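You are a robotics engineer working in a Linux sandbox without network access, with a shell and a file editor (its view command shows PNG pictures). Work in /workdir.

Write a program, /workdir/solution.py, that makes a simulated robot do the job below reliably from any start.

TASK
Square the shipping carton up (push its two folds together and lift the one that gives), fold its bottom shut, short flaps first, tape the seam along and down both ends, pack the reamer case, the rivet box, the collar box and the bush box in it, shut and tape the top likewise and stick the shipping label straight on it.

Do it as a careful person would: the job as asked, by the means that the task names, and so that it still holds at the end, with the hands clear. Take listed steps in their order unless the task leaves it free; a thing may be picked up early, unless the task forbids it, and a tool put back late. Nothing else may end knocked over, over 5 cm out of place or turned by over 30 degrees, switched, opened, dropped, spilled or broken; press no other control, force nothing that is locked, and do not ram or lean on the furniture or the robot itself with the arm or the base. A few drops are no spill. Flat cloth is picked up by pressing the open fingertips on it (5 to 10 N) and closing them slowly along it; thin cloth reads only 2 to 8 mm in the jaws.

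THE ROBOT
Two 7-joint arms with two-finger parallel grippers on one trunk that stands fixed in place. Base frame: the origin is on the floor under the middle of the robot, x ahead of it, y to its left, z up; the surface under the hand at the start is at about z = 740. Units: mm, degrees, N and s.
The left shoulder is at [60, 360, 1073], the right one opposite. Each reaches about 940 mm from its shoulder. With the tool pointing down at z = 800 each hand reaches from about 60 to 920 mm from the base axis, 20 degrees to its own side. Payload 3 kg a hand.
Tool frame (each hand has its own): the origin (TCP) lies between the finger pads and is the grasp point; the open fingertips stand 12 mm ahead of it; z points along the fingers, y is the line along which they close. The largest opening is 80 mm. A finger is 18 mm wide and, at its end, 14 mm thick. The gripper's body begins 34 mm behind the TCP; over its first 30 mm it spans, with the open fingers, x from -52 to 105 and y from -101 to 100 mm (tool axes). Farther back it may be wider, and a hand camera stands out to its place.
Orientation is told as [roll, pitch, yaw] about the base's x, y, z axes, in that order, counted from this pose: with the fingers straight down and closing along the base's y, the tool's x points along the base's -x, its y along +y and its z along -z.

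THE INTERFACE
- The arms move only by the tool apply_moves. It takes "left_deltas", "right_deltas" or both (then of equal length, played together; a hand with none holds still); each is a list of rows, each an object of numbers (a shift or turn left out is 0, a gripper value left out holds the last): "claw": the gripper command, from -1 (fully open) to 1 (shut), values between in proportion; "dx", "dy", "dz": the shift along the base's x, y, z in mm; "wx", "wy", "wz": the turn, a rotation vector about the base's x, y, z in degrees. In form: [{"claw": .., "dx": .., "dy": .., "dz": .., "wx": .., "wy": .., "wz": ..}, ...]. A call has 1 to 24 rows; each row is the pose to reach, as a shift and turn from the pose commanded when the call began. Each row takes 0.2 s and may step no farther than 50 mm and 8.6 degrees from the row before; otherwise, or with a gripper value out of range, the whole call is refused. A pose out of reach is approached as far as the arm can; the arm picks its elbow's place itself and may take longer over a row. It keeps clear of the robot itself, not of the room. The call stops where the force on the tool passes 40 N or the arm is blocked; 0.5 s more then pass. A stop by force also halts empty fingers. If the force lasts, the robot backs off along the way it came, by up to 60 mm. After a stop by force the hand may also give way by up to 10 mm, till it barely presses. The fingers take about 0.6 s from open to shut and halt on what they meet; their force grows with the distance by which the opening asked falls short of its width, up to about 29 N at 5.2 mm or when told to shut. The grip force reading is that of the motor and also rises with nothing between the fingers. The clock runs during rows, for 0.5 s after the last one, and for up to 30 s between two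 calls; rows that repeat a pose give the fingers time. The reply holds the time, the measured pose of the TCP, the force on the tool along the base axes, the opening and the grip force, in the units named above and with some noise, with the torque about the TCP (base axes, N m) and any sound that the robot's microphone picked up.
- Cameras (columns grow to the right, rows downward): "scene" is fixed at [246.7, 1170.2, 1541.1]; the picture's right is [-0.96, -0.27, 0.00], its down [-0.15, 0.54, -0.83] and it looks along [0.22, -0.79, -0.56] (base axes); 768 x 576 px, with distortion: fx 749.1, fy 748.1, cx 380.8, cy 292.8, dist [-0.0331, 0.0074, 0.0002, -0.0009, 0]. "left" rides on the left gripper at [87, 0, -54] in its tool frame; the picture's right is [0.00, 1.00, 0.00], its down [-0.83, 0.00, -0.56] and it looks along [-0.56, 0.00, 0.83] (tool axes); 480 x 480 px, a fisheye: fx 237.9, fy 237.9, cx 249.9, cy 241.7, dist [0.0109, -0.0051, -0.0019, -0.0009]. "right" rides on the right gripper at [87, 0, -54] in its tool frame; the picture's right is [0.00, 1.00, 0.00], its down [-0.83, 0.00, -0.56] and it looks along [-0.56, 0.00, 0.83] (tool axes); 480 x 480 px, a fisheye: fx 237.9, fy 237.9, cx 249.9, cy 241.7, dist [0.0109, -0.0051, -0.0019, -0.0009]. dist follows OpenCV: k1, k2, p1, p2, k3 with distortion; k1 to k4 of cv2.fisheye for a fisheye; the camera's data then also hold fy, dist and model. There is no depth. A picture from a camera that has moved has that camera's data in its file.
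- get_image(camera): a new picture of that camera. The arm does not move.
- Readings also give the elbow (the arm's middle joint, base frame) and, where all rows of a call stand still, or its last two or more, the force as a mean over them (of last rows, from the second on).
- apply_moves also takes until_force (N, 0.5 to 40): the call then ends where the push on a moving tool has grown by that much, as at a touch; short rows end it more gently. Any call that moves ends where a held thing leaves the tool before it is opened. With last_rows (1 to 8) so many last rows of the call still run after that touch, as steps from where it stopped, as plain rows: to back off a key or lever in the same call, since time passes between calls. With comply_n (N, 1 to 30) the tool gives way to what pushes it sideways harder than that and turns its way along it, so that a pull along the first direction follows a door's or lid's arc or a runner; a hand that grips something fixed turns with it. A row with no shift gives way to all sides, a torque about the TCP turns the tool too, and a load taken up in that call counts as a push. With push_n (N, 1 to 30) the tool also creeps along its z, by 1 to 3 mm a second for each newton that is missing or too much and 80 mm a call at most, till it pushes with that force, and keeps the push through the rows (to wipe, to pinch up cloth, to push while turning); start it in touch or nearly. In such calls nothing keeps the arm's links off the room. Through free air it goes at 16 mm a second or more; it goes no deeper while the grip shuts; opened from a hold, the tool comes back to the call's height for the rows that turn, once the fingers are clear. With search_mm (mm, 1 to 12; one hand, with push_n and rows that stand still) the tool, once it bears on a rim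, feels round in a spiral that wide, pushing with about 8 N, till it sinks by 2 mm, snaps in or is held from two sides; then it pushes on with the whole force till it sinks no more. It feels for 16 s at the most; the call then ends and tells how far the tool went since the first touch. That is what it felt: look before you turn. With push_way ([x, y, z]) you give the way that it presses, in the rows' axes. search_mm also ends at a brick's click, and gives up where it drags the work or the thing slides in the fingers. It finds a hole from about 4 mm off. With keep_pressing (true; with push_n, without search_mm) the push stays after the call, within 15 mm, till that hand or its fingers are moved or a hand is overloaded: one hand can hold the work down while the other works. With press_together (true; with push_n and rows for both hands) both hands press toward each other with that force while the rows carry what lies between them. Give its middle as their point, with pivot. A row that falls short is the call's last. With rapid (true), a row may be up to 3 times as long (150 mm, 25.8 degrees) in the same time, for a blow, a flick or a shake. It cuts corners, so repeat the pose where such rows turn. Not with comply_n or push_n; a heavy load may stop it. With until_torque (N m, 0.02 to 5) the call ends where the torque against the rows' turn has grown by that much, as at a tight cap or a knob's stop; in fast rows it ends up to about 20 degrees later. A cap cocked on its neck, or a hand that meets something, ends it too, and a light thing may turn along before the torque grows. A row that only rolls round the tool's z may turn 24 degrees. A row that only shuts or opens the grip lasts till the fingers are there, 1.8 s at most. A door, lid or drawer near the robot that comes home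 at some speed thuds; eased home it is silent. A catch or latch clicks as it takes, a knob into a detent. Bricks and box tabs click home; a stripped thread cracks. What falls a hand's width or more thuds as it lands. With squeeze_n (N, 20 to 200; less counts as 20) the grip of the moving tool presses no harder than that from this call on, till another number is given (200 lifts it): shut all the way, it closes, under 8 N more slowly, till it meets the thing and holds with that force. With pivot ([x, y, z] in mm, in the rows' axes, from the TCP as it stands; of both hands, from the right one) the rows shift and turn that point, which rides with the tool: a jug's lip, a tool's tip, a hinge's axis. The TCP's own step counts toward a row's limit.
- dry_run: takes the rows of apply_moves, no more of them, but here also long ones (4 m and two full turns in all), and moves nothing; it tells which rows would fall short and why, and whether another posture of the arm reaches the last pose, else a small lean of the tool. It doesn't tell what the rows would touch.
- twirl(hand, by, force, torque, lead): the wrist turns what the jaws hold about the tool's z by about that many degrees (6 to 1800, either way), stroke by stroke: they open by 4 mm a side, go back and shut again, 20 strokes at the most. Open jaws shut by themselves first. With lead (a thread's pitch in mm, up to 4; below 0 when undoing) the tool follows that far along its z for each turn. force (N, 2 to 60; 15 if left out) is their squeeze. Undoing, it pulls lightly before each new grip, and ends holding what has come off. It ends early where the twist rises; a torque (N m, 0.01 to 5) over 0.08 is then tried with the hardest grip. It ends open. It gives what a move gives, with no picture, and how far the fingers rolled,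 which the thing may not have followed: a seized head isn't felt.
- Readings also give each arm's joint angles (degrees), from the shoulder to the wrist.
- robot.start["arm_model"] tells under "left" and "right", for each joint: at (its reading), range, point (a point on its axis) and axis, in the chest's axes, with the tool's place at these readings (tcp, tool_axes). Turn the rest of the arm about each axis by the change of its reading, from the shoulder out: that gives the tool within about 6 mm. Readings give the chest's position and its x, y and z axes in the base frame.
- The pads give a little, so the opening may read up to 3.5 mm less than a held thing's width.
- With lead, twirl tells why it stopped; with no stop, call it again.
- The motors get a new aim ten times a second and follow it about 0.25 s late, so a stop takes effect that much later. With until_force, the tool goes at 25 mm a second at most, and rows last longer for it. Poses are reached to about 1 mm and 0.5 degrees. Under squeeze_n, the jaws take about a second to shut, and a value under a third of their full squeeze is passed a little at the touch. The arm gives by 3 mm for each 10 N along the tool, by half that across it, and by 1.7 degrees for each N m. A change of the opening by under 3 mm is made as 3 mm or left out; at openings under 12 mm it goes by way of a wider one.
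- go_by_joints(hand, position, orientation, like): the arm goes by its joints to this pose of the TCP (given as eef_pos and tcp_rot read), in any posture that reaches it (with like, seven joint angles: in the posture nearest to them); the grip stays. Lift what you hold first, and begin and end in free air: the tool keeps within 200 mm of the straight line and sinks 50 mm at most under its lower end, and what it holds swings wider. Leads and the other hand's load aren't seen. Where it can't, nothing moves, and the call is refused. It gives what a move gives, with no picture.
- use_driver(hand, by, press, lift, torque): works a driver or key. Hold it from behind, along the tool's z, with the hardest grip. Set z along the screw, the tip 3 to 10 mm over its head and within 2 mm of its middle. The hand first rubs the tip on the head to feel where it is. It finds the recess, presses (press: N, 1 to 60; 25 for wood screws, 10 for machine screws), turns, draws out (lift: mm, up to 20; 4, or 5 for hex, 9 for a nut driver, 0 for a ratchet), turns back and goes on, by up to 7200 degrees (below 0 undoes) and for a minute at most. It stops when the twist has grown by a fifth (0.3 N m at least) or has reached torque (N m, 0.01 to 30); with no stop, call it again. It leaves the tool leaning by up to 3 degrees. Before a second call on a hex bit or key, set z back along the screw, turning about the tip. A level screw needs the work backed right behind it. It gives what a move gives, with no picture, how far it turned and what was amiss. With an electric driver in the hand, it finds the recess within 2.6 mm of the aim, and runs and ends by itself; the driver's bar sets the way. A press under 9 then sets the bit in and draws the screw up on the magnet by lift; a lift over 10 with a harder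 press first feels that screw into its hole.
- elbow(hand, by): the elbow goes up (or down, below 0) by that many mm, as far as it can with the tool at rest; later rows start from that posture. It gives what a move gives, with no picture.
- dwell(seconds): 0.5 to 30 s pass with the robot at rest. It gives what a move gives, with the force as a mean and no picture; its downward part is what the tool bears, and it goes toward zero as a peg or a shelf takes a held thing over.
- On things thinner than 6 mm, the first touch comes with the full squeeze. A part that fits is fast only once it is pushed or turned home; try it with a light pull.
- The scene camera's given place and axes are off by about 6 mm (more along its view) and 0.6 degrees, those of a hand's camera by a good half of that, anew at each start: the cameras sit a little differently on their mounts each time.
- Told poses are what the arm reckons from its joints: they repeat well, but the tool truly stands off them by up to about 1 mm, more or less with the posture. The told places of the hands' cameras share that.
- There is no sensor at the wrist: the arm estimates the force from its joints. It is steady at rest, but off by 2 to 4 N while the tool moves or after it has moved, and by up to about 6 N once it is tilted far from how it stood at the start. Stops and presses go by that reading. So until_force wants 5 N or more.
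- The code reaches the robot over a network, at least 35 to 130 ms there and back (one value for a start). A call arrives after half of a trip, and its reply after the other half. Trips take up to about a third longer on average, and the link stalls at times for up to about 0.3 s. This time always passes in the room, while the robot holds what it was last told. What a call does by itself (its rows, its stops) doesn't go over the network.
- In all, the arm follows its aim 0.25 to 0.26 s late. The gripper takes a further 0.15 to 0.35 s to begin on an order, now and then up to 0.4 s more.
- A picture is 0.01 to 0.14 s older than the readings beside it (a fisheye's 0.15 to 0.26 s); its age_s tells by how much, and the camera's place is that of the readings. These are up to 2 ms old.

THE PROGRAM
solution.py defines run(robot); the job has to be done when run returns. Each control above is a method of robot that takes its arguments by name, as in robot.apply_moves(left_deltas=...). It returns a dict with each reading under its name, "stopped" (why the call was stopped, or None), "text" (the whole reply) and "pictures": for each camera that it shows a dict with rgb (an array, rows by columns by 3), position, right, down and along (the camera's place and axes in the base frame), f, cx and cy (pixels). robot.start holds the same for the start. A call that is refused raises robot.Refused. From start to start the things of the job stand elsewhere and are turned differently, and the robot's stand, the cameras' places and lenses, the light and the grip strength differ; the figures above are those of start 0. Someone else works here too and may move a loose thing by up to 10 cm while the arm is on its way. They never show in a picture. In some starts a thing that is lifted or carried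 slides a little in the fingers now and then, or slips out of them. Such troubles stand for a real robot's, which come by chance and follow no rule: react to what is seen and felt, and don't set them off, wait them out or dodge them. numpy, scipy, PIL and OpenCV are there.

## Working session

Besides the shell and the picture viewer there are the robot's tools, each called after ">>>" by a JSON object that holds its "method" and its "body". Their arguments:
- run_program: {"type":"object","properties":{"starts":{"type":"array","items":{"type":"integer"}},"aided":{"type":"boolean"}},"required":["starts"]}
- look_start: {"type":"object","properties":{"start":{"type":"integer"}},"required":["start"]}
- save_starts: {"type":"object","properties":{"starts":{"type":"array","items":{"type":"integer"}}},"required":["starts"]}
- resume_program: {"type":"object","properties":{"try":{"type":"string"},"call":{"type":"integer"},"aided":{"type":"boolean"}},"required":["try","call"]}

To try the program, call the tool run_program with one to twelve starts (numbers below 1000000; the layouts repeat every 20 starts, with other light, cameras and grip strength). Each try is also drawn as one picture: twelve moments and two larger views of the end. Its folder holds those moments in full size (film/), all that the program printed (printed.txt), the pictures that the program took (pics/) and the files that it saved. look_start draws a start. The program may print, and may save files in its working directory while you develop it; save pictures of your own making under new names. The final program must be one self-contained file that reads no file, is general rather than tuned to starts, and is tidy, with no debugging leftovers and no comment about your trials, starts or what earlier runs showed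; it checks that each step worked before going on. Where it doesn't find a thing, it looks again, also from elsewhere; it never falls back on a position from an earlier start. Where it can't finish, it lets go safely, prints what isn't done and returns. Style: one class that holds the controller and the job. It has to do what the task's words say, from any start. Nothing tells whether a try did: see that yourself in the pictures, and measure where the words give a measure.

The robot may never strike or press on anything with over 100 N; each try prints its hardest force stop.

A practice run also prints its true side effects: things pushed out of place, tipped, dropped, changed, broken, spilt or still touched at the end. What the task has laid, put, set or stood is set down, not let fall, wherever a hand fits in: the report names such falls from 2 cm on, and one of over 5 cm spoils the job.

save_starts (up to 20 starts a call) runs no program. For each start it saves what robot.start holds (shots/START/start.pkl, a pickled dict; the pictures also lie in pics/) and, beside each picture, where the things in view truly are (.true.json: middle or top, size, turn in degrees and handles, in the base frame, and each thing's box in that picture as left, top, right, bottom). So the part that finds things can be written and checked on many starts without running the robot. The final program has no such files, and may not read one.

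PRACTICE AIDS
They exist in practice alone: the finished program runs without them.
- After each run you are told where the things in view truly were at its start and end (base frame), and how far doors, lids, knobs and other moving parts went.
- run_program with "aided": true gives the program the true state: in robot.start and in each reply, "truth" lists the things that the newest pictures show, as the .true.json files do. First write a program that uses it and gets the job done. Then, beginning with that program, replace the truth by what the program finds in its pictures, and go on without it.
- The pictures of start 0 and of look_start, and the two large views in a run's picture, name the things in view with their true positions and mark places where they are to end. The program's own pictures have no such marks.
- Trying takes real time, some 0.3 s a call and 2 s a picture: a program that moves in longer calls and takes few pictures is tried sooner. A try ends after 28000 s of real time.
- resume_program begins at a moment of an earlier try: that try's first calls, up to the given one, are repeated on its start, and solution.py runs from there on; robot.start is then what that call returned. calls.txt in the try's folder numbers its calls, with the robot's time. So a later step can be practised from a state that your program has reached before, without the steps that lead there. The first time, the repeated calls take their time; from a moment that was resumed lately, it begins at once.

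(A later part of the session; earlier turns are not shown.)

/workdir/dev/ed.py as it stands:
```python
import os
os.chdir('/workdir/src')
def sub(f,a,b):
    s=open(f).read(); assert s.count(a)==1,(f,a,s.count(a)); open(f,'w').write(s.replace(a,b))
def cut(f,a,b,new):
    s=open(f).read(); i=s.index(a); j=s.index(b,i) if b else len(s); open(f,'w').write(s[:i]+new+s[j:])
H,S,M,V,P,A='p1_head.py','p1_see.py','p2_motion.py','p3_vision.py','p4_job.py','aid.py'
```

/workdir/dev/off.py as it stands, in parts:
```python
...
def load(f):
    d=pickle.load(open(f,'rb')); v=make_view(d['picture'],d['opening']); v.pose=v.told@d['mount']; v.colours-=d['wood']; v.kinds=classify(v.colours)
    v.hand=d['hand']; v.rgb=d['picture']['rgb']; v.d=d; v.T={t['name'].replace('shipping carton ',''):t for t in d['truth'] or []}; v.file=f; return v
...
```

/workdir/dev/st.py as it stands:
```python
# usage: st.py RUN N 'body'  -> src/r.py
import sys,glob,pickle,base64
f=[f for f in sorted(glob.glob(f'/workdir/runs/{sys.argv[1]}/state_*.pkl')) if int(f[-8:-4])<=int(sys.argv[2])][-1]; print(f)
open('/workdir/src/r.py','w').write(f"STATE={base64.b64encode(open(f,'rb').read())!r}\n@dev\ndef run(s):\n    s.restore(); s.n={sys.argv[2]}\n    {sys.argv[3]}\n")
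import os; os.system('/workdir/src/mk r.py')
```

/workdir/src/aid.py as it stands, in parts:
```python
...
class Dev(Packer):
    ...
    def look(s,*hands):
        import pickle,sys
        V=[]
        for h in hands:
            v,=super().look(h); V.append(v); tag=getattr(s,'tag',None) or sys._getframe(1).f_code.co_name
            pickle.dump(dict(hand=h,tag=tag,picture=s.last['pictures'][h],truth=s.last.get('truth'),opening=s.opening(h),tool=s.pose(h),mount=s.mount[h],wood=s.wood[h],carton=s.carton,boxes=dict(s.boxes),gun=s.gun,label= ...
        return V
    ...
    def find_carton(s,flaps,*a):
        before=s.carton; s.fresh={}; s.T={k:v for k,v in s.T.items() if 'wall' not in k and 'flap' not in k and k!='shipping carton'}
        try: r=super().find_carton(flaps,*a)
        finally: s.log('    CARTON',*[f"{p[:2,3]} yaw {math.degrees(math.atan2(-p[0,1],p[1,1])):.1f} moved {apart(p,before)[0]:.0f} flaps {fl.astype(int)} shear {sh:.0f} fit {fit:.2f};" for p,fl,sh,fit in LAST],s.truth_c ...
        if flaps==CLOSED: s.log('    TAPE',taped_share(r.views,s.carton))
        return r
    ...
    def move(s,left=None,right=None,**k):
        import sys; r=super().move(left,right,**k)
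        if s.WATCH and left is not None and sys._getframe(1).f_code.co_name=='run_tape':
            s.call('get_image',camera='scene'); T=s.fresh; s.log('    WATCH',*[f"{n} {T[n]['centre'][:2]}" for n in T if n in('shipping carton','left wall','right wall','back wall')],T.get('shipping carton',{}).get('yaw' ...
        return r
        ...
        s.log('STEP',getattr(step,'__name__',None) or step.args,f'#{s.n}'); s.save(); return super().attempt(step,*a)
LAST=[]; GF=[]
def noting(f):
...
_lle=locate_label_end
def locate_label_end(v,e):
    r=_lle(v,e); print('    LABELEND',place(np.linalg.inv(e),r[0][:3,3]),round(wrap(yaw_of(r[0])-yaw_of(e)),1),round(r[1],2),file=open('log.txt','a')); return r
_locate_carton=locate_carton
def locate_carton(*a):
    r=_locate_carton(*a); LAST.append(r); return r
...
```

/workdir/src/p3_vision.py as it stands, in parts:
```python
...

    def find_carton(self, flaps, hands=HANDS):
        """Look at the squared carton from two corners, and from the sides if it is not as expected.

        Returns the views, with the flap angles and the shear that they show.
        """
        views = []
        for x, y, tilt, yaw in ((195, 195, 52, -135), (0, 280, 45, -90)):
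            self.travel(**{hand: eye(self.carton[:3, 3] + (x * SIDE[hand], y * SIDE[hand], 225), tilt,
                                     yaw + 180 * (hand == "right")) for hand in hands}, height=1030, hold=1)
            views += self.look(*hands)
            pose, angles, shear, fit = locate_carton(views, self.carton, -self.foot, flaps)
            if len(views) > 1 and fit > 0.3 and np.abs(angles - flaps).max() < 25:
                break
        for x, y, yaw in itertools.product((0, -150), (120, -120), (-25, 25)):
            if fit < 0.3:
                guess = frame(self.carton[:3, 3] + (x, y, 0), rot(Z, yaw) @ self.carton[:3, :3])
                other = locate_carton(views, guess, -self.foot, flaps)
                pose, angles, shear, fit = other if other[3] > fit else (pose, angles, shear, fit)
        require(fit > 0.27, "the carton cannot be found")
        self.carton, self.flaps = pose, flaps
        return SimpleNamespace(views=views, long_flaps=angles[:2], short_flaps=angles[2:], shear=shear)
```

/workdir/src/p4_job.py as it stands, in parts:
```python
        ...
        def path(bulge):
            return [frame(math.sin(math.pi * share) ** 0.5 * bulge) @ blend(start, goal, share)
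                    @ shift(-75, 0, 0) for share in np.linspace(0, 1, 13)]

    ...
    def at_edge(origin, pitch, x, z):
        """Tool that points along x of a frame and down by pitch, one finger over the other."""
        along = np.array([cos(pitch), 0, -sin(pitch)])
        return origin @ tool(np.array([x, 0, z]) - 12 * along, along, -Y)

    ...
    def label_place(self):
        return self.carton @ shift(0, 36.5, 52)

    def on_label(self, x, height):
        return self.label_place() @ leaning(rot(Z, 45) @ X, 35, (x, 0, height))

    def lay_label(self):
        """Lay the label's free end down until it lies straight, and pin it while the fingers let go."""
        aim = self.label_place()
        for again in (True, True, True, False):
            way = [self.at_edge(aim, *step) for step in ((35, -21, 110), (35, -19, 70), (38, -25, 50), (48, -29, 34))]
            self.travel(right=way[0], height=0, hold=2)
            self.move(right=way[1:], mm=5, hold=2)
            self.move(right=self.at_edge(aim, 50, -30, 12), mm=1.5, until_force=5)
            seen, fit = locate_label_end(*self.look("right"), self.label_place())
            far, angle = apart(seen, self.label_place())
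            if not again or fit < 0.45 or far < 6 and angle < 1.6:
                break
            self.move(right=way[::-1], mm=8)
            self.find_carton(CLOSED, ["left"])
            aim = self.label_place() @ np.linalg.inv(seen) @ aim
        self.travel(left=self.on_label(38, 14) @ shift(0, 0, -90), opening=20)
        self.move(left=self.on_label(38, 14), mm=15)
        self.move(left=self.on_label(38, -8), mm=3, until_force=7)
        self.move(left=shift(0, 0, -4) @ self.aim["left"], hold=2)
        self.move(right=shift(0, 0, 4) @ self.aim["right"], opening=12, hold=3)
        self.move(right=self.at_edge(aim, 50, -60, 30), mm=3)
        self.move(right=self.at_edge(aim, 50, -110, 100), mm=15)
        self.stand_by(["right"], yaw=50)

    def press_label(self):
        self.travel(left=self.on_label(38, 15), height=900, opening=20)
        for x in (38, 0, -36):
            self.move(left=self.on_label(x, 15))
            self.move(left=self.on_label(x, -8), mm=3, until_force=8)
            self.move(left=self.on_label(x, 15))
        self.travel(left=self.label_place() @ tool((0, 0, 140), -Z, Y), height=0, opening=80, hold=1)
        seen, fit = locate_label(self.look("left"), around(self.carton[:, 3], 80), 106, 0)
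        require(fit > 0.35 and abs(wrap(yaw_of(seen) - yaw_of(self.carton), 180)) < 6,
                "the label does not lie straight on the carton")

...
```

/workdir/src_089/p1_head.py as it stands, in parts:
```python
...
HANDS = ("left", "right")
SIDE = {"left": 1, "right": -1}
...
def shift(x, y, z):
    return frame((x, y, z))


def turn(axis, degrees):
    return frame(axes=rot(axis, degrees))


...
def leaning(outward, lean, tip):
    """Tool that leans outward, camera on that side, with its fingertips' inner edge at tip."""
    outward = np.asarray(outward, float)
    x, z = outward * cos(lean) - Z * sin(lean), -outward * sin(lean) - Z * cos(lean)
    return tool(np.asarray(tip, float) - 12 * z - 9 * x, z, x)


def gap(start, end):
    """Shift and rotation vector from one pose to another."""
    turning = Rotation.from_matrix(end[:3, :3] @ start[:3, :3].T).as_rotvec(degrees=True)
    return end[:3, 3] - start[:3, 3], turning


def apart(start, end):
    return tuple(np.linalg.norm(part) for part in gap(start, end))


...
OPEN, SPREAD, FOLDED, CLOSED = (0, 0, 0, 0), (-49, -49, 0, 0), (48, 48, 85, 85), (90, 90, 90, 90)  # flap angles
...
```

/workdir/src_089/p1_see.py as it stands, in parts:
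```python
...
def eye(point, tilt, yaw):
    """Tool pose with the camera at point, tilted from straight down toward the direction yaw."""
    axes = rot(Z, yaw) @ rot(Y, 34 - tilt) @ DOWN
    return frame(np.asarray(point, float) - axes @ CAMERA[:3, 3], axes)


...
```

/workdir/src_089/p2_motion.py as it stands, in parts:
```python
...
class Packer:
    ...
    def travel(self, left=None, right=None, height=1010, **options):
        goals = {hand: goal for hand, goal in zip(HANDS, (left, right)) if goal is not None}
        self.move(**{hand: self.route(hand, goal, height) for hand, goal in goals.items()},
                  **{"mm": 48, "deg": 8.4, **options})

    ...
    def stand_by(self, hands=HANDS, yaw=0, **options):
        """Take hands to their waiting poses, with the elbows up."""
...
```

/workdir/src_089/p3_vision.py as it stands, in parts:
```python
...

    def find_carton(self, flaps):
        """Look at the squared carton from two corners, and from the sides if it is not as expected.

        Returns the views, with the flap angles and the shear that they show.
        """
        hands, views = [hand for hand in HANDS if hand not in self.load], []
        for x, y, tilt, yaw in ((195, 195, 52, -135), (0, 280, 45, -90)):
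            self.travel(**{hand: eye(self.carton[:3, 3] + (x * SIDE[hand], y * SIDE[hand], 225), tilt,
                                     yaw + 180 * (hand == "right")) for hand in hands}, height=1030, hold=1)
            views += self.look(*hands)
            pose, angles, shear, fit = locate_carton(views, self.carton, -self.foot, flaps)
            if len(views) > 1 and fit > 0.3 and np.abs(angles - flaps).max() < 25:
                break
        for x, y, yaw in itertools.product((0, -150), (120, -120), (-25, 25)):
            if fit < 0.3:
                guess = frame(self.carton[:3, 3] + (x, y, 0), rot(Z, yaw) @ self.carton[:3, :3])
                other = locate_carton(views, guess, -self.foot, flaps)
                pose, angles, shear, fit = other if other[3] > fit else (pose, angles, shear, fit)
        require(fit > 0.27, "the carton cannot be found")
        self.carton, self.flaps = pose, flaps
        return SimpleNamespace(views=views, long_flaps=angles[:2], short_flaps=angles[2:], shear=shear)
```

```bash
cd /workdir; cut -c1-260 runs/090_start210/log.txt | tail -50; echo; sed -n 367,400p runs/089_start210/log.txt | cut -c1-200
```

```text
STEP stick_label #357
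#358 t=759.3 stand_by L [ 480  395 1060] [  0   0 -50] F[0 1 1] M[0.01, -0.06, -0.02] o80 Q[-117   45  120  140  -40   72  -22] R [ 480 -284 1060] [ 0  0 50] F[ 0 -3  2] M[0.24, -0.08, 0.01] o56 Q[  4 -20   6 142   2  59 -42] 
#359 t=764.1 go_by_joints L [ 480  396 1060] [  0   0 -50] F[ 1  1 -1] M[0.06, 0.11, 0.01] o80 Q[ -2 -21  -3 143  -1  59 -54] 
#360 t=767.8 take_label R [ 701 -297  955] [  0   0 -16] F[ 1 -3  1] M[0.29, -0.15, 0.05] o40 Q[  2  23   4 104  -2  52  22] 
    SEEN shipping label [ 731.3 -305.6  815. ] -15.2 fit [0.61] err [ 1.3 -0.6] -0.2 tilt 0
#362 t=770.6 go_by_joints R [ 672 -289  955] [-33   0  75] F[ 2 -1  0] M[-0.19, -0.02, 0.05] o40 Q[-54  28  62 125 -82  32  -7] 
#363 t=772.6 take_label R [ 672 -289  828] [-33   0  75] F[ 1 -2  2] M[-0.19, 0.1, 0.03] o40 Q[ -43   43   49  120 -106   34   10] 
#364 t=774.3 take_label R [ 696 -295  828] [-33   0  75] F[-1 -2  1] M[-0.18, -0.12, 0.13] o40 Q[ -41   46   48  115 -104   34    6] 
#365 t=776.1 take_label R [ 699 -297  840] [-33   0  75] F[-1 -2  0] M[-0.19, -0.11, 0.11] o40 Q[ -42   44   48  115 -101   33    5] 
#366 t=777.9 take_label R [ 699 -297  840] [-33   0  75] F[-1 -2  0] M[-0.19, -0.14, 0.11] o28 Q[ -42   44   48  115 -101   33    5] 
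#367 t=779.4 take_label R [ 699 -297  840] [-33   0  75] F[-1 -2  0] M[-0.17, -0.13, 0.11] o20 Q[ -42   44   48  115 -101   33    5] 
#368 t=781.1 take_label R [ 699 -297  840] [-33   0  75] F[-1 -2  0] M[-0.19, -0.14, 0.1] o12 Q[ -42   44   48  115 -101   33    5] 
#369 t=782.9 take_label R [ 698 -296  840] [-33   0  75] F[-4 -2  1] M[-0.1, 0.09, 0.13] o0g28 Q[ -42   44   48  116 -101   33    4] 
#370 t=787.6 take_label R [ 718 -302  955] [-33   0  75] F[ 1 -4  0] M[0.16, -0.07, 0.26] o0g28 Q[-50  35  59 116 -81  35 -12] 
#372 t=788.9 take_label R [ 610 -302  955] [-33   0  75] F[ 1 -2  1] M[-0.14, 0.19, 0.05] o0g28 Q[-66  15  69 137 -81  22  -3] 
#373 t=792.2 lay_label R [531  92 962] [-55   0  90] F[-2 -2  0] M[-0.33, -0.26, 0.12] o0g28 Q[  -6   35   63  119 -107   62   30] 
#374 t=796.6 lay_label R [524  93 888] [-42   0  90] F[ 0 -2  0] M[-0.25, -0.18, 0.22] o0g28 Q[  -5   45   60  116 -103   59   25] 
#375 t=800.1 lay_label R [524  93 866] [-40   0  90] F[1 0 2] M[-0.12, 0.3, 0.0] o0g28 Q[  -4   47   58  115 -103   58   25] 
    LABELEND [-0.5 -0.5  0. ] -0.3 0.6
#377 t=804.4 lay_label L [635 128 948] [   0  -35 -135] F[1 1 2] M[-0.04, 0.06, 0.0] o20 Q[  11   31    4   94   29   77 -133] 
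#378 t=806.1 lay_label L [599  92 874] [   0  -35 -135] F[1 3 1] M[-0.2, 0.04, 0.09] o20 Q[  13   33    6  102   31   65 -135] 
#379 t=808.2 lay_label L [599  92 860] [   0  -35 -135] F[1 2 2] M[-0.14, 0.0, 0.01] o20 Q[  14   34    4  102   32   64 -136] stopped in row 8 (left hand): the force on the tool changed by as much as was asked; the commanded pose now lies on the row's line, a
#380 t=809.4 lay_label L [599  92 860] [   0  -35 -135] F[-2  3 11] M[-0.08, 0.08, -0.01] o20 Q[  14   35    5  102   32   65 -136] 
#381 t=810.7 lay_label R [524  93 870] [-40   0  90] F[ 2 -1  0] M[-0.19, 0.17, 0.09] o12 Q[  -4   47   59  115 -102   58   24] 
#382 t=813.7 lay_label R [494  92 884] [-40   0  90] F[ 0 -1  0] M[-0.22, -0.07, 0.05] o12 Q[  -5   43   61  120 -100   58   27] 
#383 t=815.4 lay_label R [444  92 954] [-40   0  90] F[1 0 1] M[-0.34, 0.05, 0.0] o12 Q[-12  32  73 126 -89  59  25] 
#384 t=818.2 stand_by R [ 480 -284 1060] [ 0  0 50] F[ 0 -1  2] M[0.11, -0.03, 0.2] o12 Q[-91  59 115 137 -51  82   1] 
#385 t=822.4 go_by_joints R [ 480 -285 1059] [ 0  0 50] F[-1  0  2] M[0.05, -0.1, 0.0] o12 Q[  4 -20   6 142   2  58 -42] 
STEP press_label #385
#386 t=823.7 press_label L [599  92 876] [   0  -35 -135] F[0 2 2] M[-0.03, -0.15, -0.03] o20 Q[  14   33    5  102   31   66 -135] 
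#387 t=824.5 press_label L [599  92 875] [   0  -35 -135] F[0 2 2] M[-0.06, -0.18, 0.06] o20 Q[  14   33    5  102   31   66 -135] 
#388 t=826.6 press_label L [599  92 860] [   0  -35 -135] F[1 3 3] M[-0.16, -0.11, 0.07] o20 Q[  13   34    6  102   31   64 -135] stopped in row 8 (left hand): the force on the tool changed by as much as was asked; the commanded pose now lies on the row's lin
#389 t=827.4 press_label L [598  92 875] [   0  -35 -135] F[0 2 0] M[-0.1, -0.02, -0.18] o20 Q[  13   33    6  102   31   65 -135] 
#390 t=828.1 press_label L [560  92 874] [   0  -35 -135] F[2 1 1] M[0.1, 0.09, -0.08] o20 Q[  13   28    7  111   32   62 -136] 
#391 t=830.2 press_label L [560  92 860] [   0  -35 -135] F[1 2 2] M[-0.12, 0.07, 0.07] o20 Q[  13   29    7  111   32   60 -136] stopped in row 8 (left hand): the force on the tool changed by as much as was asked; the commanded pose now lies on the row's line
#392 t=831.0 press_label L [561  92 874] [   0  -35 -135] F[1 2 1] M[-0.14, -0.04, 0.05] o20 Q[  13   28    7  111   32   61 -136] 
#393 t=831.7 press_label L [526  92 875] [   1  -35 -135] F[1 2 0] M[-0.11, 0.1, -0.07] o20 Q[  13   23    8  119   34   58 -137] 
#394 t=833.7 press_label L [525  91 860] [   0  -35 -135] F[1 2 2] M[-0.07, 0.0, 0.0] o20 Q[  13   25    9  119   34   57 -138] stopped in row 7 (left hand): the force on the tool changed by as much as was asked; the commanded pose now lies on the row's line, 
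#395 t=834.5 press_label L [525  93 874] [   0  -35 -135] F[1 2 0] M[-0.1, 0.1, 0.0] o20 Q[  13   23    8  119   34   59 -137] 
#396 t=838.0 press_label L [561  93 985] [  0   0 -90] F[0 1 0] M[0.0, 0.15, -0.02] o80 Q[ 29   9   0 121   0  50 -62] 
STEP stand_by #397
#398 t=841.5 stand_by L [ 480  396 1060] [0 0 0] F[ 1  1 -1] M[0.13, -0.05, 0.08] o80 Q[  6 -22 -11 143  -5  59  -1] R [ 480 -285 1060] [0 0 0] F[1 0 0] M[0.05, 0.03, 0.16] o12 Q[ -3 -21  12 142   5  58   6] 
#399 t=842.6 go_by_joints L [ 480  395 1060] [0 0 0] F[ 1  0 -1] M[0.07, 0.11, 0.06] o80 Q[ -2 -21  -3 143  -1  58  -4] 
#400 t=843.5 go_by_joints R [ 480 -285 1060] [0 0 0] F[1 0 0] M[0.15, 0.15, 0.07] o12 Q[  4 -20   6 142   3  58   8] 
#401 PIC scene Bt=89.7 Bw=91.3 LABEL [561.0, 93.0, 845.0] yaw -90.0 tilt 0 z [845.0, 846.0] carton [559.0, 132.0, 792.0] yaw 0.0 tilt 90 ftf=90.0 ltf=89.7 lw=88.7 rtf=89.7

STEP stick_label #357
#358 t=759.9 stand_by L [ 479  396 1060] [  0   0 -50] F[1 0 0] M[0.02, 0.07, -0.04] o80 Q[-117   46  120  140  -40   72  -22] R [ 480 -285 1059] [ 0  0 50] F[ 1 -3  0] M[0.38, 0.09, 0.11] o56 Q[  3 -
#359 t=764.4 go_by_joints L [ 480  395 1060] [  0   0 -50] F[1 0 0] M[0.05, 0.07, -0.01] o80 Q[ -2 -21  -3 143  -1  58 -54] 
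#360 t=768.0 take_label R [ 702 -297  954] [  0   0 -15] F[ 1 -3  2] M[0.39, -0.05, 0.19] o40 Q[  1  24   6 104  -3  53  23] 
    SEEN shipping label [ 731.6 -305.8  815. ] -15.2 fit [0.61] err [ 1.6 -0.8] -0.2 tilt 0
#362 t=770.8 go_by_joints R [ 673 -290  955] [-33   0  75] F[ 1 -2  1] M[-0.14, -0.11, 0.13] o40 Q[-54  28  62 125 -82  31  -6] 
#363 t=772.7 take_label R [ 672 -290  828] [-33   0  75] F[ 0 -3  2] M[-0.08, 0.12, 0.04] o40 Q[ -42   43   48  120 -106   33   11] 
#364 t=774.5 take_label R [ 695 -296  828] [-33   0  75] F[-2 -2  2] M[-0.08, -0.15, 0.16] o40 Q[ -41   45   47  116 -104   33    7] 
#365 t=776.2 take_label R [ 699 -297  841] [-33   0  75] F[-1 -3  1] M[-0.04, -0.13, 0.09] o40 Q[ -42   45   49  116 -102   34    5] 
#366 t=778.2 take_label R [ 699 -297  841] [-33   0  75] F[-1 -3  1] M[-0.02, -0.12, 0.09] o28 Q[ -42   45   49  116 -102   34    5] 
#367 t=779.9 take_label R [ 699 -297  841] [-33   0  75] F[-1 -3  1] M[-0.03, -0.13, 0.09] o20 Q[ -42   45   49  116 -102   34    5] 
#368 t=781.7 take_label R [ 699 -297  841] [-33   0  75] F[-1 -3  1] M[-0.03, -0.14, 0.08] o12 Q[ -42   45   49  116 -102   34    5] 
#369 t=783.4 take_label R [ 698 -296  840] [-33   0  75] F[-4 -2  2] M[-0.08, 0.1, 0.05] o0g28 Q[ -42   45   49  116 -102   34    5] 
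#370 t=788.2 take_label R [ 718 -302  955] [-33   0  75] F[ 0 -3  0] M[-0.04, 0.06, 0.16] o0g28 Q[-50  34  58 116 -82  34 -12] 
#372 t=791.6 lay_label R [531  92 962] [-55   0  90] F[-2 -1  1] M[-0.32, -0.07, -0.04] o0g28 Q[  -5   34   62  119 -107   62   30] 
#373 t=795.9 lay_label R [524  92 888] [-42   0  90] F[-1 -4  1] M[0.0, -0.02, 0.2] o0g28 Q[  -5   44   59  116 -103   58   26] 
#374 t=799.5 lay_label R [524  92 866] [-40   0  90] F[ 2 -1  3] M[-0.32, 0.22, 0.09] o0g28 Q[  -4   47   58  115 -104   58   26] 
    LABELEND [0.3 0.8 0. ] -1.7 0.61
#376 t=802.9 lay_label R [530  92 962] [-55   0  90] F[ 0 -3 -1] M[-0.29, -0.15, 0.05] o0g29 Q[  -5   34   62  119 -106   62   30] 
#377 t=804.7 lay_label R [531  90 962] [-55   0  92] F[ 1 -2  1] M[-0.31, 0.02, 0.02] o0g28 Q[  -6   34   62  120 -108   60   30] 
#378 t=809.0 lay_label R [524  90 888] [-42   0  92] F[ 1 -1  0] M[-0.37, 0.07, 0.02] o0g28 Q[  -5   44   59  117 -103   56   24] 
#379 t=811.1 lay_label R [524  90 880] [-41   0  92] F[1 0 1] M[-0.34, 0.11, 0.02] o0g28 Q[  -5   45   59  116 -104   57   24] stopped in row 8 (right hand): the force on the tool changed by as much a
    LABELEND [-0.5  0.3  0. ] 0.0 0.58
#381 t=815.5 lay_label L [635 129 948] [   0  -35 -135] F[1 2 1] M[-0.1, -0.02, 0.06] o20 Q[  11   31    3   94   28   76 -133] 
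#382 t=817.5 lay_label L [599  92 874] [   0  -35 -135] F[2 2 2] M[-0.05, 0.02, 0.05] o20 Q[  13   33    6  102   31   65 -135] 
#383 t=819.5 lay_label L [599  92 860] [   0  -35 -135] F[1 2 3] M[-0.1, -0.04, 0.0] o20 Q[  13   34    6  102   31   64 -135] stopped in row 7 (left hand): the force on the tool changed by as much as
#384 t=820.7 lay_label L [599  92 860] [   0  -35 -135] F[-2  3 11] M[-0.05, 0.03, 0.0] o20 Q[  13   34    6  102   31   64 -135] 
#385 t=822.0 lay_label R [524  90 884] [-41   0  92] F[ 2 -1  0] M[-0.23, 0.03, 0.06] o12 Q[  -5   45   60  116 -103   57   24] 
#386 t=824.8 lay_label R [493  90 885] [-40   0  92] F[ 0 -1  0] M[-0.23, -0.02, 0.12] o12 Q[  -6   42   61  120 -101   57   26] 
#387 t=826.5 lay_label R [443  88 955] [-40   0  92] F[ 1 -1  2] M[-0.09, 0.2, -0.02] o12 Q[-14  31  73 127 -90  57  24] 
#388 t=830.0 stand_by R [ 481 -284 1060] [ 0  0 50] F[ 1 -2  2] M[0.07, 0.12, 0.01] o12 Q[-91  58 115 137 -51  82   1] 
#389 t=834.6 go_by_joints R [ 480 -285 1060] [ 0  0 50] F[ 0 -2  1] M[0.06, 0.04, 0.08] o12 Q[  4 -20   6 142   3  58 -42] 
STEP press_label #389
#390 t=836.0 press_label L [599  92 876] [   0  -35 -135] F[0 2 1] M[-0.12, -0.11, -0.08] o20 Q[  12   33    7  102   30   65 -134] 
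```

```bash
cd /workdir/dev; python3 - <<'E'
from ed import *
sub(A,'''    r=_lle(v,e); print(''','''    r=_lle(v,e)
    if SKEW: r=r[0]@turn(Z,SKEW.pop()),r[1]
    print(''')
sub(A,'LAST=[]; GF=[]','LAST=[]; GF=[]; SKEW=[]')
E
python3 st.py 089_start210 357 "SKEW.extend([2,2]); s.work(10); s.pic('scene')"
```

```text
/workdir/runs/089_start210/state_0357.pkl
```

>>> {"method": "resume_program", "body": {"try": "089_start210", "call": 357, "aided": true}}

```text
start 210: the program ran to its end; ended at 863 s after 52 calls; force stops 0; side effects: none; picture: runs/091_start210/film.png
truly, at the start (base frame, mm): reamer case middle [553.0, 458.0, 752.0], turned -26.0 degrees; shipping carton inside top [517.0, 10.0, 818.0], turned -138.0 degrees; rivet box middle [421.0, 272.0, 758.0], turned 112.0 degrees; collar box middle [565.0, 241.0, 758.0], turned 65.0 degrees; bush box middle [425.0, 373.0, 757.0], turned 178.0 degrees; shipping label middle [730.0, -305.0, 815.0], turned -105.0 degrees; shipping carton back wall middle [436.0, -124.0, 751.0], turned to 178.0 degrees (shut 90.0, open 0.0); shipping carton back bottom flap middle [376.0, -58.0, 751.0], turned to 0.0 degrees (shut 90.0, open 0.0); shipping carton right wall middle [413.0, -144.0, 744.0], turned to 2.0 degrees (shut 90.0, open 0.0); shipping carton back top flap middle [496.0, -190.0, 751.0], turned to 0.0 degrees (shut 90.0, open 0.0); shipping carton left wall middle [570.0, -3.0, 748.0], turned to 2.0 degrees (shut 90.0, open 0.0); shipping carton front bottom flap middle [488.0, 42.0, 742.0], turned to 0.0 degrees (shut 90.0, open 0.0); shipping carton right bottom flap middle [357.0, -81.0, 744.0], turned to -0.0 degrees (shut 90.0, open 0.0); shipping carton left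 bottom flap middle [513.0, 60.0, 748.0], turned to 0.0 degrees (shut 90.0, open 0.0); shipping carton front top flap middle [607.0, -90.0, 742.0], turned to 0.0 degrees (shut 90.0, open 0.0); shipping carton right top flap middle [471.0, -207.0, 744.0], turned to -0.0 degrees (shut 90.0, open 0.0)
truly, at the end (base frame, mm): shipping carton middle [555.0, 133.0, 792.0], turned 0.0 degrees; shipping label middle [556.0, 92.0, 845.0], turned -91.0 degrees; red tape gun middle [504.0, -390.0, 769.0], turned 1.0 degrees; shipping carton front top flap middle [555.0, 95.0, 843.0], turned to 90.0 degrees (shut 90.0, open 0.0); shipping carton back top flap middle [559.0, 17.0, 843.0], turned to 89.7 degrees (shut 90.0, open 0.0); shipping carton back wall middle [559.0, -21.0, 792.0], turned to 91.3 degrees (shut 90.0, open 0.0); label feeder middle [755.0, -311.0, 777.0], turned -105.0 degrees; shipping carton left top flap middle [488.0, 57.0, 839.0], turned to 89.7 degrees (shut 90.0, open 0.0); shipping carton right top flap middle [626.0, 55.0, 839.0], turned to 89.7 degrees (shut 90.0, open 0.0); shipping carton left wall middle [450.0, 56.0, 792.0], turned to 88.7 degrees (shut 90.0, open 0.0)
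truly, parts that move: shipping carton back wall turns from 90 (shut) to 0 (open) degrees: 178 at the start, 91.3 to 178 on the way, 91.3 at the end; shipping carton back bottom flap turns from 90 (shut) to 0 (open) degrees: 0 at the start, 0 to 90 on the way, 90 at the end; shipping carton right wall turns from 90 (shut) to 0 (open) degrees: 2 at the start, 2 to 88.7 on the way, 88.7 at the end; shipping carton back top flap turns from 90 (shut) to 0 (open) degrees: 0 at the start, 0 to 89.9 on the way, 89.7 at the end; shipping carton left wall turns from 90 (shut) to 0 (open) degrees: 2 at the start, 2 to 88.7 on the way, 88.7 at the end; shipping carton front bottom flap turns from 90 (shut) to 0 (open) degrees: 0 at the start, 0 to 0 on the way, 0 at the end; shipping carton right bottom flap turns from 90 (shut) to 0 (open) degrees: -0 at the start, -0 to -0 on the way, -0 at the end; shipping carton left bottom flap turns from 90 (shut) to 0 (open) degrees: 0 at the start, 0 to 0 on the way, 0 at the end
The carton is packed, taped and labelled.
```

```bash
cd /workdir; cut -c1-220 runs/091_start210/log.txt | sed -n 14,48p; tail -1 runs/091_start210/log.txt
```

```text
#370 t=787.5 take_label R [ 717 -301  955] [-33   0  75] F[ 1 -5  0] M[0.1, 0.0, 0.22] o0g28 Q[-50  35  59 116 -82  35 -12] 
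#372 t=788.8 take_label R [ 610 -302  955] [-33   0  75] F[ 1 -3  1] M[0.05, 0.33, 0.15] o0g28 Q[-67  16  70 137 -80  22  -4] 
#373 t=792.1 lay_label R [531  93 962] [-55   0  90] F[-1 -2  0] M[-0.36, -0.17, 0.06] o0g28 Q[  -6   36   63  119 -107   63   30] 
#374 t=796.5 lay_label R [524  92 888] [-42   0  90] F[ 0 -2  0] M[-0.21, -0.31, 0.13] o0g28 Q[  -5   45   60  116 -103   59   25] 
#375 t=800.1 lay_label R [524  92 866] [-40   0  90] F[ 1 -1  3] M[-0.2, 0.16, -0.06] o0g28 Q[  -4   47   59  115 -103   58   25] 
    LABELEND [ 0.5 -0.   0. ] 1.9 0.61
#377 t=803.5 lay_label R [531  92 962] [-55   0  90] F[ 0 -2 -1] M[-0.32, -0.07, 0.05] o0g28 Q[  -6   35   63  119 -107   62   30] 
#378 t=807.1 find_carton L [686 180 994] [   0  -18 -135] F[0 2 1] M[0.04, -0.14, 0.02] o80 Q[   8   28    4   90   14   73 -128] 
#380 t=810.6 find_carton L [561 240 982] [  0 -11 -90] F[0 1 0] M[0.0, -0.01, -0.01] o80 Q[ 10   0   1 133  15  46 -90] 
    CARTON [557.3  55.9] yaw 0.8 moved 4 flaps [92 92 86 58] shear 0 fit 0.34; [556.9  54.8] yaw 0.9 moved 5 flaps [78 90 90 88] shear 0 fit 0.36; err [-0.1 -1.2] Bt=90 ftf=90 ltf=90 lw=89 rtf=90
    TAPE 0.0
#382 t=813.8 lay_label R [525  92 962] [-55   0  89] F[ 1 -1  1] M[-0.33, 0.02, 0.07] o0g28 Q[  -6   35   63  120 -106   64   31] 
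#383 t=818.2 lay_label R [519  93 888] [-42   0  89] F[ 1 -1  2] M[-0.24, 0.17, 0.18] o0g28 Q[  -5   45   60  116 -102   60   26] 
#384 t=822.1 lay_label R [518  92 867] [-40   0  89] F[ 1 -2  1] M[-0.25, 0.02, 0.17] o0g28 Q[  -4   47   58  116 -103   59   27] stopped in row 15 (right hand): the force on the tool changed by as much as was asked; the
    LABELEND [0.2 0.5 0. ] -0.7 0.63
#386 t=824.6 lay_label L [630 128 948] [   0  -35 -134] F[1 2 2] M[-0.04, -0.05, -0.05] o20 Q[   8   30    7   96   27   75 -132] 
#387 t=826.4 lay_label L [594  92 874] [   0  -35 -134] F[1 1 2] M[-0.01, 0.01, -0.07] o20 Q[  10   32    9  104   29   64 -133] 
#388 t=828.3 lay_label L [595  92 860] [   0  -35 -134] F[1 2 3] M[-0.13, -0.09, 0.09] o20 Q[  10   34   10  104   29   62 -134] stopped in row 7 (left hand): the force on the tool changed by as much as was asked; the co
#389 t=829.5 lay_label L [595  92 860] [   0  -35 -134] F[-2  3 12] M[-0.08, -0.03, 0.09] o20 Q[  10   34   10  104   29   62 -134] 
#390 t=830.8 lay_label R [517  92 872] [-40   0  89] F[-1 -1  1] M[-0.38, 0.01, 0.07] o12 Q[  -4   46   59  116 -102   59   26] 
#391 t=833.5 lay_label R [488  93 884] [-40   0  89] F[ 0 -2  1] M[-0.09, -0.03, 0.02] o12 Q[  -4   43   61  120 -100   60   28] 
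#392 t=835.3 lay_label R [438  93 954] [-40   0  89] F[-1 -1  1] M[-0.2, -0.13, 0.05] o12 Q[-12  32  73 126 -89  60  26] 
#393 t=838.0 stand_by R [ 480 -284 1060] [ 0  0 50] F[1 0 2] M[0.23, 0.06, 0.25] o12 Q[-91  60 115 138 -52  83   1] 
#394 t=842.5 go_by_joints R [ 480 -285 1060] [ 0  0 50] F[ 1 -2  1] M[0.24, 0.11, 0.17] o12 Q[  4 -20   6 142   2  58 -42] 
STEP press_label #394
#395 t=843.8 press_label L [594  92 876] [   0  -35 -134] F[0 2 0] M[-0.12, 0.0, 0.02] o20 Q[   9   32   10  104   29   64 -133] 
#396 t=844.6 press_label L [594  92 875] [   0  -35 -134] F[0 2 0] M[-0.08, -0.02, 0.12] o20 Q[   9   32   10  104   29   64 -133] 
#397 t=846.7 press_label L [594  92 860] [   0  -35 -134] F[0 2 3] M[0.0, -0.09, 0.12] o20 Q[   9   34   10  104   29   62 -134] stopped in row 8 (left hand): the force on the tool changed by as much as was asked; the co
#398 t=847.4 press_label L [594  92 875] [   0  -35 -134] F[0 2 0] M[-0.08, -0.03, -0.05] o20 Q[   9   32   11  104   29   63 -133] 
#399 t=848.3 press_label L [555  91 875] [   0  -35 -134] F[2 2 1] M[-0.03, 0.15, -0.06] o20 Q[   9   27   12  113   31   60 -134] 
#400 t=850.4 press_label L [556  91 860] [   0  -35 -134] F[1 2 2] M[-0.05, 0.06, -0.04] o20 Q[   9   29   12  113   31   58 -135] stopped in row 8 (left hand): the force on the tool changed by as much as was asked; the 
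#401 t=851.2 press_label L [556  91 874] [   0  -35 -134] F[1 2 0] M[-0.19, 0.07, -0.1] o20 Q[   9   27   12  113   31   60 -134] 
#402 t=852.1 press_label L [520  91 875] [   0  -35 -134] F[1 2 1] M[0.04, -0.07, -0.15] o20 Q[   8   23   14  120   33   57 -136] 
#403 t=854.1 press_label L [521  91 861] [   0  -35 -134] F[1 2 2] M[-0.09, 0.0, 0.0] o20 Q[   8   25   14  120   33   56 -136] stopped in row 7 (left hand): the force on the tool changed by as much as was asked; the com
#404 t=854.9 press_label L [519  90 874] [   0  -35 -134] F[0 2 1] M[-0.04, 0.02, -0.07] o20 Q[   8   23   14  120   33   57 -135] 
#409 PIC scene Bt=89.7 Bw=91.3 LABEL [556.0, 92.0, 845.0] yaw -91.0 tilt 0 z [845.0, 846.0] carton [555.0, 133.0, 792.0] yaw 0.0 tilt 90 ftf=90.0 ltf=89.7 lw=88.7 rtf=89.7
```

```bash
cd /workdir/dev; cat off.py | head -50; ls ../runs/089_start211 | grep v_ | tail -20
```

```text
import sys,glob,json,pickle,time,os,numpy as np
sys.path.insert(0,'/workdir/dev')
import lay
from PIL import Image
np.set_printoptions(precision=2,suppress=True,linewidth=200)
src=''.join(open(f).read() for f in sorted(glob.glob('/workdir/src/p[1-4]*.py')))
exec(compile(src,'sol','exec'))
def picture(path):
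    c=json.load(open(path.replace('.png','.json'))); c['rgb']=np.array(Image.open(path).convert('RGB')); return c
def survey_views(k,mount=None):
    out=[]; wood={}
    for i,f in enumerate(lay.pics(k)):
        h='left' if 'left' in f else 'right'; p=picture(f)
        v=make_view(p,0 if i<2 else 80); v.hand=h; v.rgb=p['rgb']; out.append(v)
        if h not in wood: wood[h]=wood_colour(v)
        v.colours-=wood[h]; v.kinds=classify(v.colours)
        if mount: v.pose=v.told@mount[h]
    return out
def mont(ims,cols,path='/tmp/a.png'):
    ims=[np.dstack([i]*3) if i.ndim==2 else i for i in ims]
    h=max(i.shape[0] for i in ims); w=max(i.shape[1] for i in ims)
    W=np.zeros((h*((len(ims)+cols-1)//cols),w*cols,3),np.uint8)
    for n,i in enumerate(ims): W[n//cols*h:n//cols*h+i.shape[0],n%cols*w:n%cols*w+i.shape[1]]=np.clip(i,0,255)
    Image.fromarray(W).save(path)
def load(f):
    d=pickle.load(open(f,'rb')); v=make_view(d['picture'],d['opening']); v.pose=v.told@d['mount']; v.colours-=d['wood']; v.kinds=classify(v.colours)
    v.hand=d['hand']; v.rgb=d['picture']['rgb']; v.d=d; v.T={t['name'].replace('shipping carton ',''):t for t in d['truth'] or []}; v.file=f; return v
def loads(run,pat): return [load(f) for f in sorted(glob.glob(f'/workdir/runs/{run}/v_*_{pat}_*.pkl'))]
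def tagged(v,im=None):
    im=np.ascontiguousarray(np.clip(v.rgb if im is None else im,0,255).astype(np.uint8)); cv2.putText(im,os.path.basename(v.file)[2:-4],(4,14),0,.5,(255,255,0)); return im
v_420_find_carton_left.pkl
v_421_find_carton_right.pkl
v_423_find_carton_left.pkl
v_424_find_carton_right.pkl
v_427_hover_gun_right.pkl
v_439_hover_gun_right.pkl
v_441_find_carton_left.pkl
v_442_find_carton_right.pkl
v_446_hover_gun_right.pkl
v_450_gun_grip_right.pkl
v_452_gun_grip_right.pkl
v_460_gun_grip_right.pkl
v_481_gun_grip_right.pkl
v_489_find_carton_left.pkl
v_490_find_carton_right.pkl
v_492_hover_gun_right.pkl
v_496_take_label_right.pkl
v_506_take_label_right.pkl
v_510_lay_label_right.pkl
v_531_press_label_left.pkl
```

```bash
cd /workdir/dev; cat > l1.py <<'E'
from off import *
for run in sorted(glob.glob('/workdir/runs/08[579]_*')):
    fs=sorted(glob.glob(run+'/v_*_take_label_*'))
    if not fs: continue
    n=os.path.basename(fs[0])[2:5]
    L=[f for f in sorted(glob.glob(run+'/v_*find_carton_left.pkl')) if os.path.basename(f)[2:5]<n][-1]
    v=load(L); c=pickle.load(open(fs[0],'rb'))['carton']
    out=[]
    for dx in (0,25):
        p,fl,sh,fit=locate_carton([v],shift(dx,0,0)@c,-53,CLOSED)
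        out.append(f"{gap(c,p)[0][:2]} {gap(c,p)[1][2]:.1f} {fit:.2f}")
    print(run[-12:],*out,sep=' | ')
E
python3 l1.py
```

```text
085_start102 | [-1.88 -0.92] -0.6 0.45 | [-1.92 -0.92] -0.6 0.45
085_start103 | [-0.96 -0.76] -0.1 0.42 | [-0.32 -5.64] -2.2 0.36
085_start104 | [-1.64 -0.68] 0.1 0.49 | [0.28 1.  ] 0.6 0.41
085_start107 | [-0.24 -0.88] 0.2 0.45 | [-0.8  -5.36] -2.4 0.38
085_start110 | [-1.2  -8.24] -4.3 0.42 | [  0.36 -14.32] -2.5 0.37
085_start111 | [-1.32  0.08] 0.2 0.42 | [-1.24 -0.04] 0.3 0.40
085_start115 | [ -6.4 -18.8] 1.6 0.32 | [-1.32 -6.52] -2.4 0.37
085_start116 | [-0.12  0.32] 0.1 0.41 | [-0.36  0.32] 0.6 0.41
085_start118 | [-0.64 -0.56] -0.1 0.36 | [-0.56 -0.4 ] -0.1 0.36
/085_start52 | [2.96 0.28] -0.3 0.42 | [3.04 0.12] -0.4 0.44
089_start200 | [-0.16  0.04] 0.3 0.43 | [-0.24  0.12] 0.3 0.43
089_start210 | [-1.48 -0.96] 0.3 0.43 | [-0.4  -3.28] -1.3 0.39
089_start211 | [ 1.64 -6.04] -5.3 0.40 | [-1.88 -5.16] -2.5 0.42
089_start212 | [-0.04 -0.2 ] 0.5 0.46 | [1.04 0.64] 0.5 0.41
089_start213 | [-0.84 -0.56] -0.2 0.46 | [-1.04 -0.6 ] -0.2 0.46
089_start214 | [ 1.2  -6.68] -4.7 0.36 | [ 1.08 -4.72] -3.1 0.39
089_start215 | [-1.08 -0.4 ] 0.2 0.44 | [-1.16 -0.4 ] 0.2 0.44
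089_start216 | [-1.52 -2.  ] 0.4 0.45 | [ 0.84 -7.2 ] -3.4 0.39
089_start217 | [ 1.4  -0.44] -1.0 0.40 | [ 2.44 -1.56] -1.9 0.38
089_start219 | [ 2.24 -5.16] -3.5 0.34 | [ 2.12 -5.16] -3.5 0.34
```

```bash
cd /workdir/dev; python3 - <<'E'
from ed import *
sub(V,'''    def find_carton(self, flaps, hands=HANDS):''','''    def find_carton(self, flaps):''')
cut(V,'''            self.travel(**{hand: eye(self.carton[:3, 3] + (x * SIDE''','''            pose, angles, shear, fit = locate_carton(views, self.carton''','''            self.travel(*(eye(self.carton[:3, 3] + (x * SIDE[hand], y * SIDE[hand], 225), tilt,
                              yaw + 180 * (hand == "right")) for hand in HANDS), height=1030, hold=1)
            views += self.look(*HANDS)
''')
sub(V,"if len(views) > 1 and fit > 0.3 and","if fit > 0.3 and")
cut(P,'''    def lay_label(self):''','''    def press_label(self):''','''    def pin(self, touching):
        """Bring the left fingertips down to where they should touch the carton's top, and press on it."""
        above = shift(0, 0, 14) @ touching
        self.travel(left=above @ shift(0, 0, -90), opening=20)
        self.move(left=above, mm=15)
        self.move(left=shift(0, 0, -8) @ touching, mm=3, until_force=7)
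        self.move(left=shift(0, 0, -4) @ self.aim["left"], hold=2)

    def lay_label(self):
        """Lay the label's free end down until it lies straight, and pin it while the fingers let go."""
        aim, corner = self.label_place(), self.carton @ leaning(Y, 50, (93, 64, 52))
        for again in (True, True, True, False):
            way = [self.at_edge(aim, *step) for step in ((35, -21, 110), (35, -19, 70), (38, -25, 50), (48, -29, 34))]
            self.travel(right=way[0], height=0, hold=2)
            self.move(right=way[1:], mm=5, hold=2)
            self.move(right=self.at_edge(aim, 50, -30, 12), mm=1.5, until_force=5)
            seen, fit = locate_label_end(*self.look("right"), self.label_place())
            far, angle = apart(seen, self.label_place())
            if not again or fit < 0.45 or far < 6 and angle < 1.6:
                break
            self.pin(corner)
            self.move(right=way[::-1], mm=8)
            self.move(left=[shift(0, 0, 14) @ corner, shift(0, 90, 70) @ corner])
            aim = self.label_place() @ np.linalg.inv(seen) @ aim
        self.pin(self.on_label(38, 0))
        self.move(right=shift(0, 0, 4) @ self.aim["right"], opening=12, hold=3)
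        self.move(right=self.at_edge(aim, 50, -60, 30), mm=3)
        self.move(right=self.at_edge(aim, 50, -110, 100), mm=15)
        self.stand_by(["right"], yaw=50)

''')
E
python3 st.py 089_start210 357 "SKEW.extend([2,2,2]); s.work(10); s.pic('scene')"
```

```text
/workdir/runs/089_start210/state_0357.pkl
```

>>> {"method": "resume_program", "body": {"try": "089_start210", "call": 357, "aided": true}}

```text
start 210: the program ran to its end; ended at 866 s after 54 calls; force stops 0; side effects: none; picture: runs/092_start210/film.png
truly, at the start (base frame, mm): reamer case middle [553.0, 458.0, 752.0], turned -26.0 degrees; shipping carton inside top [517.0, 10.0, 818.0], turned -138.0 degrees; rivet box middle [421.0, 272.0, 758.0], turned 112.0 degrees; collar box middle [565.0, 241.0, 758.0], turned 65.0 degrees; bush box middle [425.0, 373.0, 757.0], turned 178.0 degrees; shipping label middle [730.0, -305.0, 815.0], turned -105.0 degrees; shipping carton back wall middle [436.0, -124.0, 751.0], turned to 178.0 degrees (shut 90.0, open 0.0); shipping carton back bottom flap middle [376.0, -58.0, 751.0], turned to 0.0 degrees (shut 90.0, open 0.0); shipping carton right wall middle [413.0, -144.0, 744.0], turned to 2.0 degrees (shut 90.0, open 0.0); shipping carton back top flap middle [496.0, -190.0, 751.0], turned to 0.0 degrees (shut 90.0, open 0.0); shipping carton left wall middle [570.0, -3.0, 748.0], turned to 2.0 degrees (shut 90.0, open 0.0); shipping carton front bottom flap middle [488.0, 42.0, 742.0], turned to 0.0 degrees (shut 90.0, open 0.0); shipping carton right bottom flap middle [357.0, -81.0, 744.0], turned to -0.0 degrees (shut 90.0, open 0.0); shipping carton left bottom flap middle [513.0, 60.0, 748.0], turned to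 0.0 degrees (shut 90.0, open 0.0); shipping carton front top flap middle [607.0, -90.0, 742.0], turned to 0.0 degrees (shut 90.0, open 0.0); shipping carton right top flap middle [471.0, -207.0, 744.0], turned to -0.0 degrees (shut 90.0, open 0.0)
truly, at the end (base frame, mm): shipping carton middle [559.0, 133.0, 792.0], turned 0.0 degrees; shipping label middle [561.0, 93.0, 845.0], turned -92.0 degrees; red tape gun middle [504.0, -390.0, 769.0], turned 1.0 degrees; shipping carton front top flap middle [559.0, 94.0, 843.0], turned to 90.0 degrees (shut 90.0, open 0.0); shipping carton back top flap middle [562.0, 17.0, 843.0], turned to 89.6 degrees (shut 90.0, open 0.0); shipping carton back wall middle [561.0, -21.0, 792.0], turned to 91.3 degrees (shut 90.0, open 0.0); label feeder middle [755.0, -311.0, 777.0], turned -105.0 degrees; shipping carton left top flap middle [491.0, 57.0, 839.0], turned to 89.7 degrees (shut 90.0, open 0.0); shipping carton right top flap middle [629.0, 55.0, 839.0], turned to 89.7 degrees (shut 90.0, open 0.0); shipping carton left wall middle [453.0, 56.0, 792.0], turned to 88.7 degrees (shut 90.0, open 0.0)
truly, parts that move: shipping carton back wall turns from 90 (shut) to 0 (open) degrees: 178 at the start, 91.3 to 178 on the way, 91.3 at the end; shipping carton back bottom flap turns from 90 (shut) to 0 (open) degrees: 0 at the start, 0 to 90 on the way, 90 at the end; shipping carton right wall turns from 90 (shut) to 0 (open) degrees: 2 at the start, 2 to 88.7 on the way, 88.7 at the end; shipping carton back top flap turns from 90 (shut) to 0 (open) degrees: 0 at the start, 0 to 89.9 on the way, 89.6 at the end; shipping carton left wall turns from 90 (shut) to 0 (open) degrees: 2 at the start, 2 to 88.7 on the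 way, 88.7 at the end; shipping carton front bottom flap turns from 90 (shut) to 0 (open) degrees: 0 at the start, 0 to 0 on the way, 0 at the end; shipping carton right bottom flap turns from 90 (shut) to 0 (open) degrees: -0 at the start, -0 to -0 on the way, -0 at the end; shipping carton left bottom flap turns from 90 (shut) to 0 (open) degrees: 0 at the start, 0 to 0 on the way, 0 at the end
The carton is packed, taped and labelled.
```

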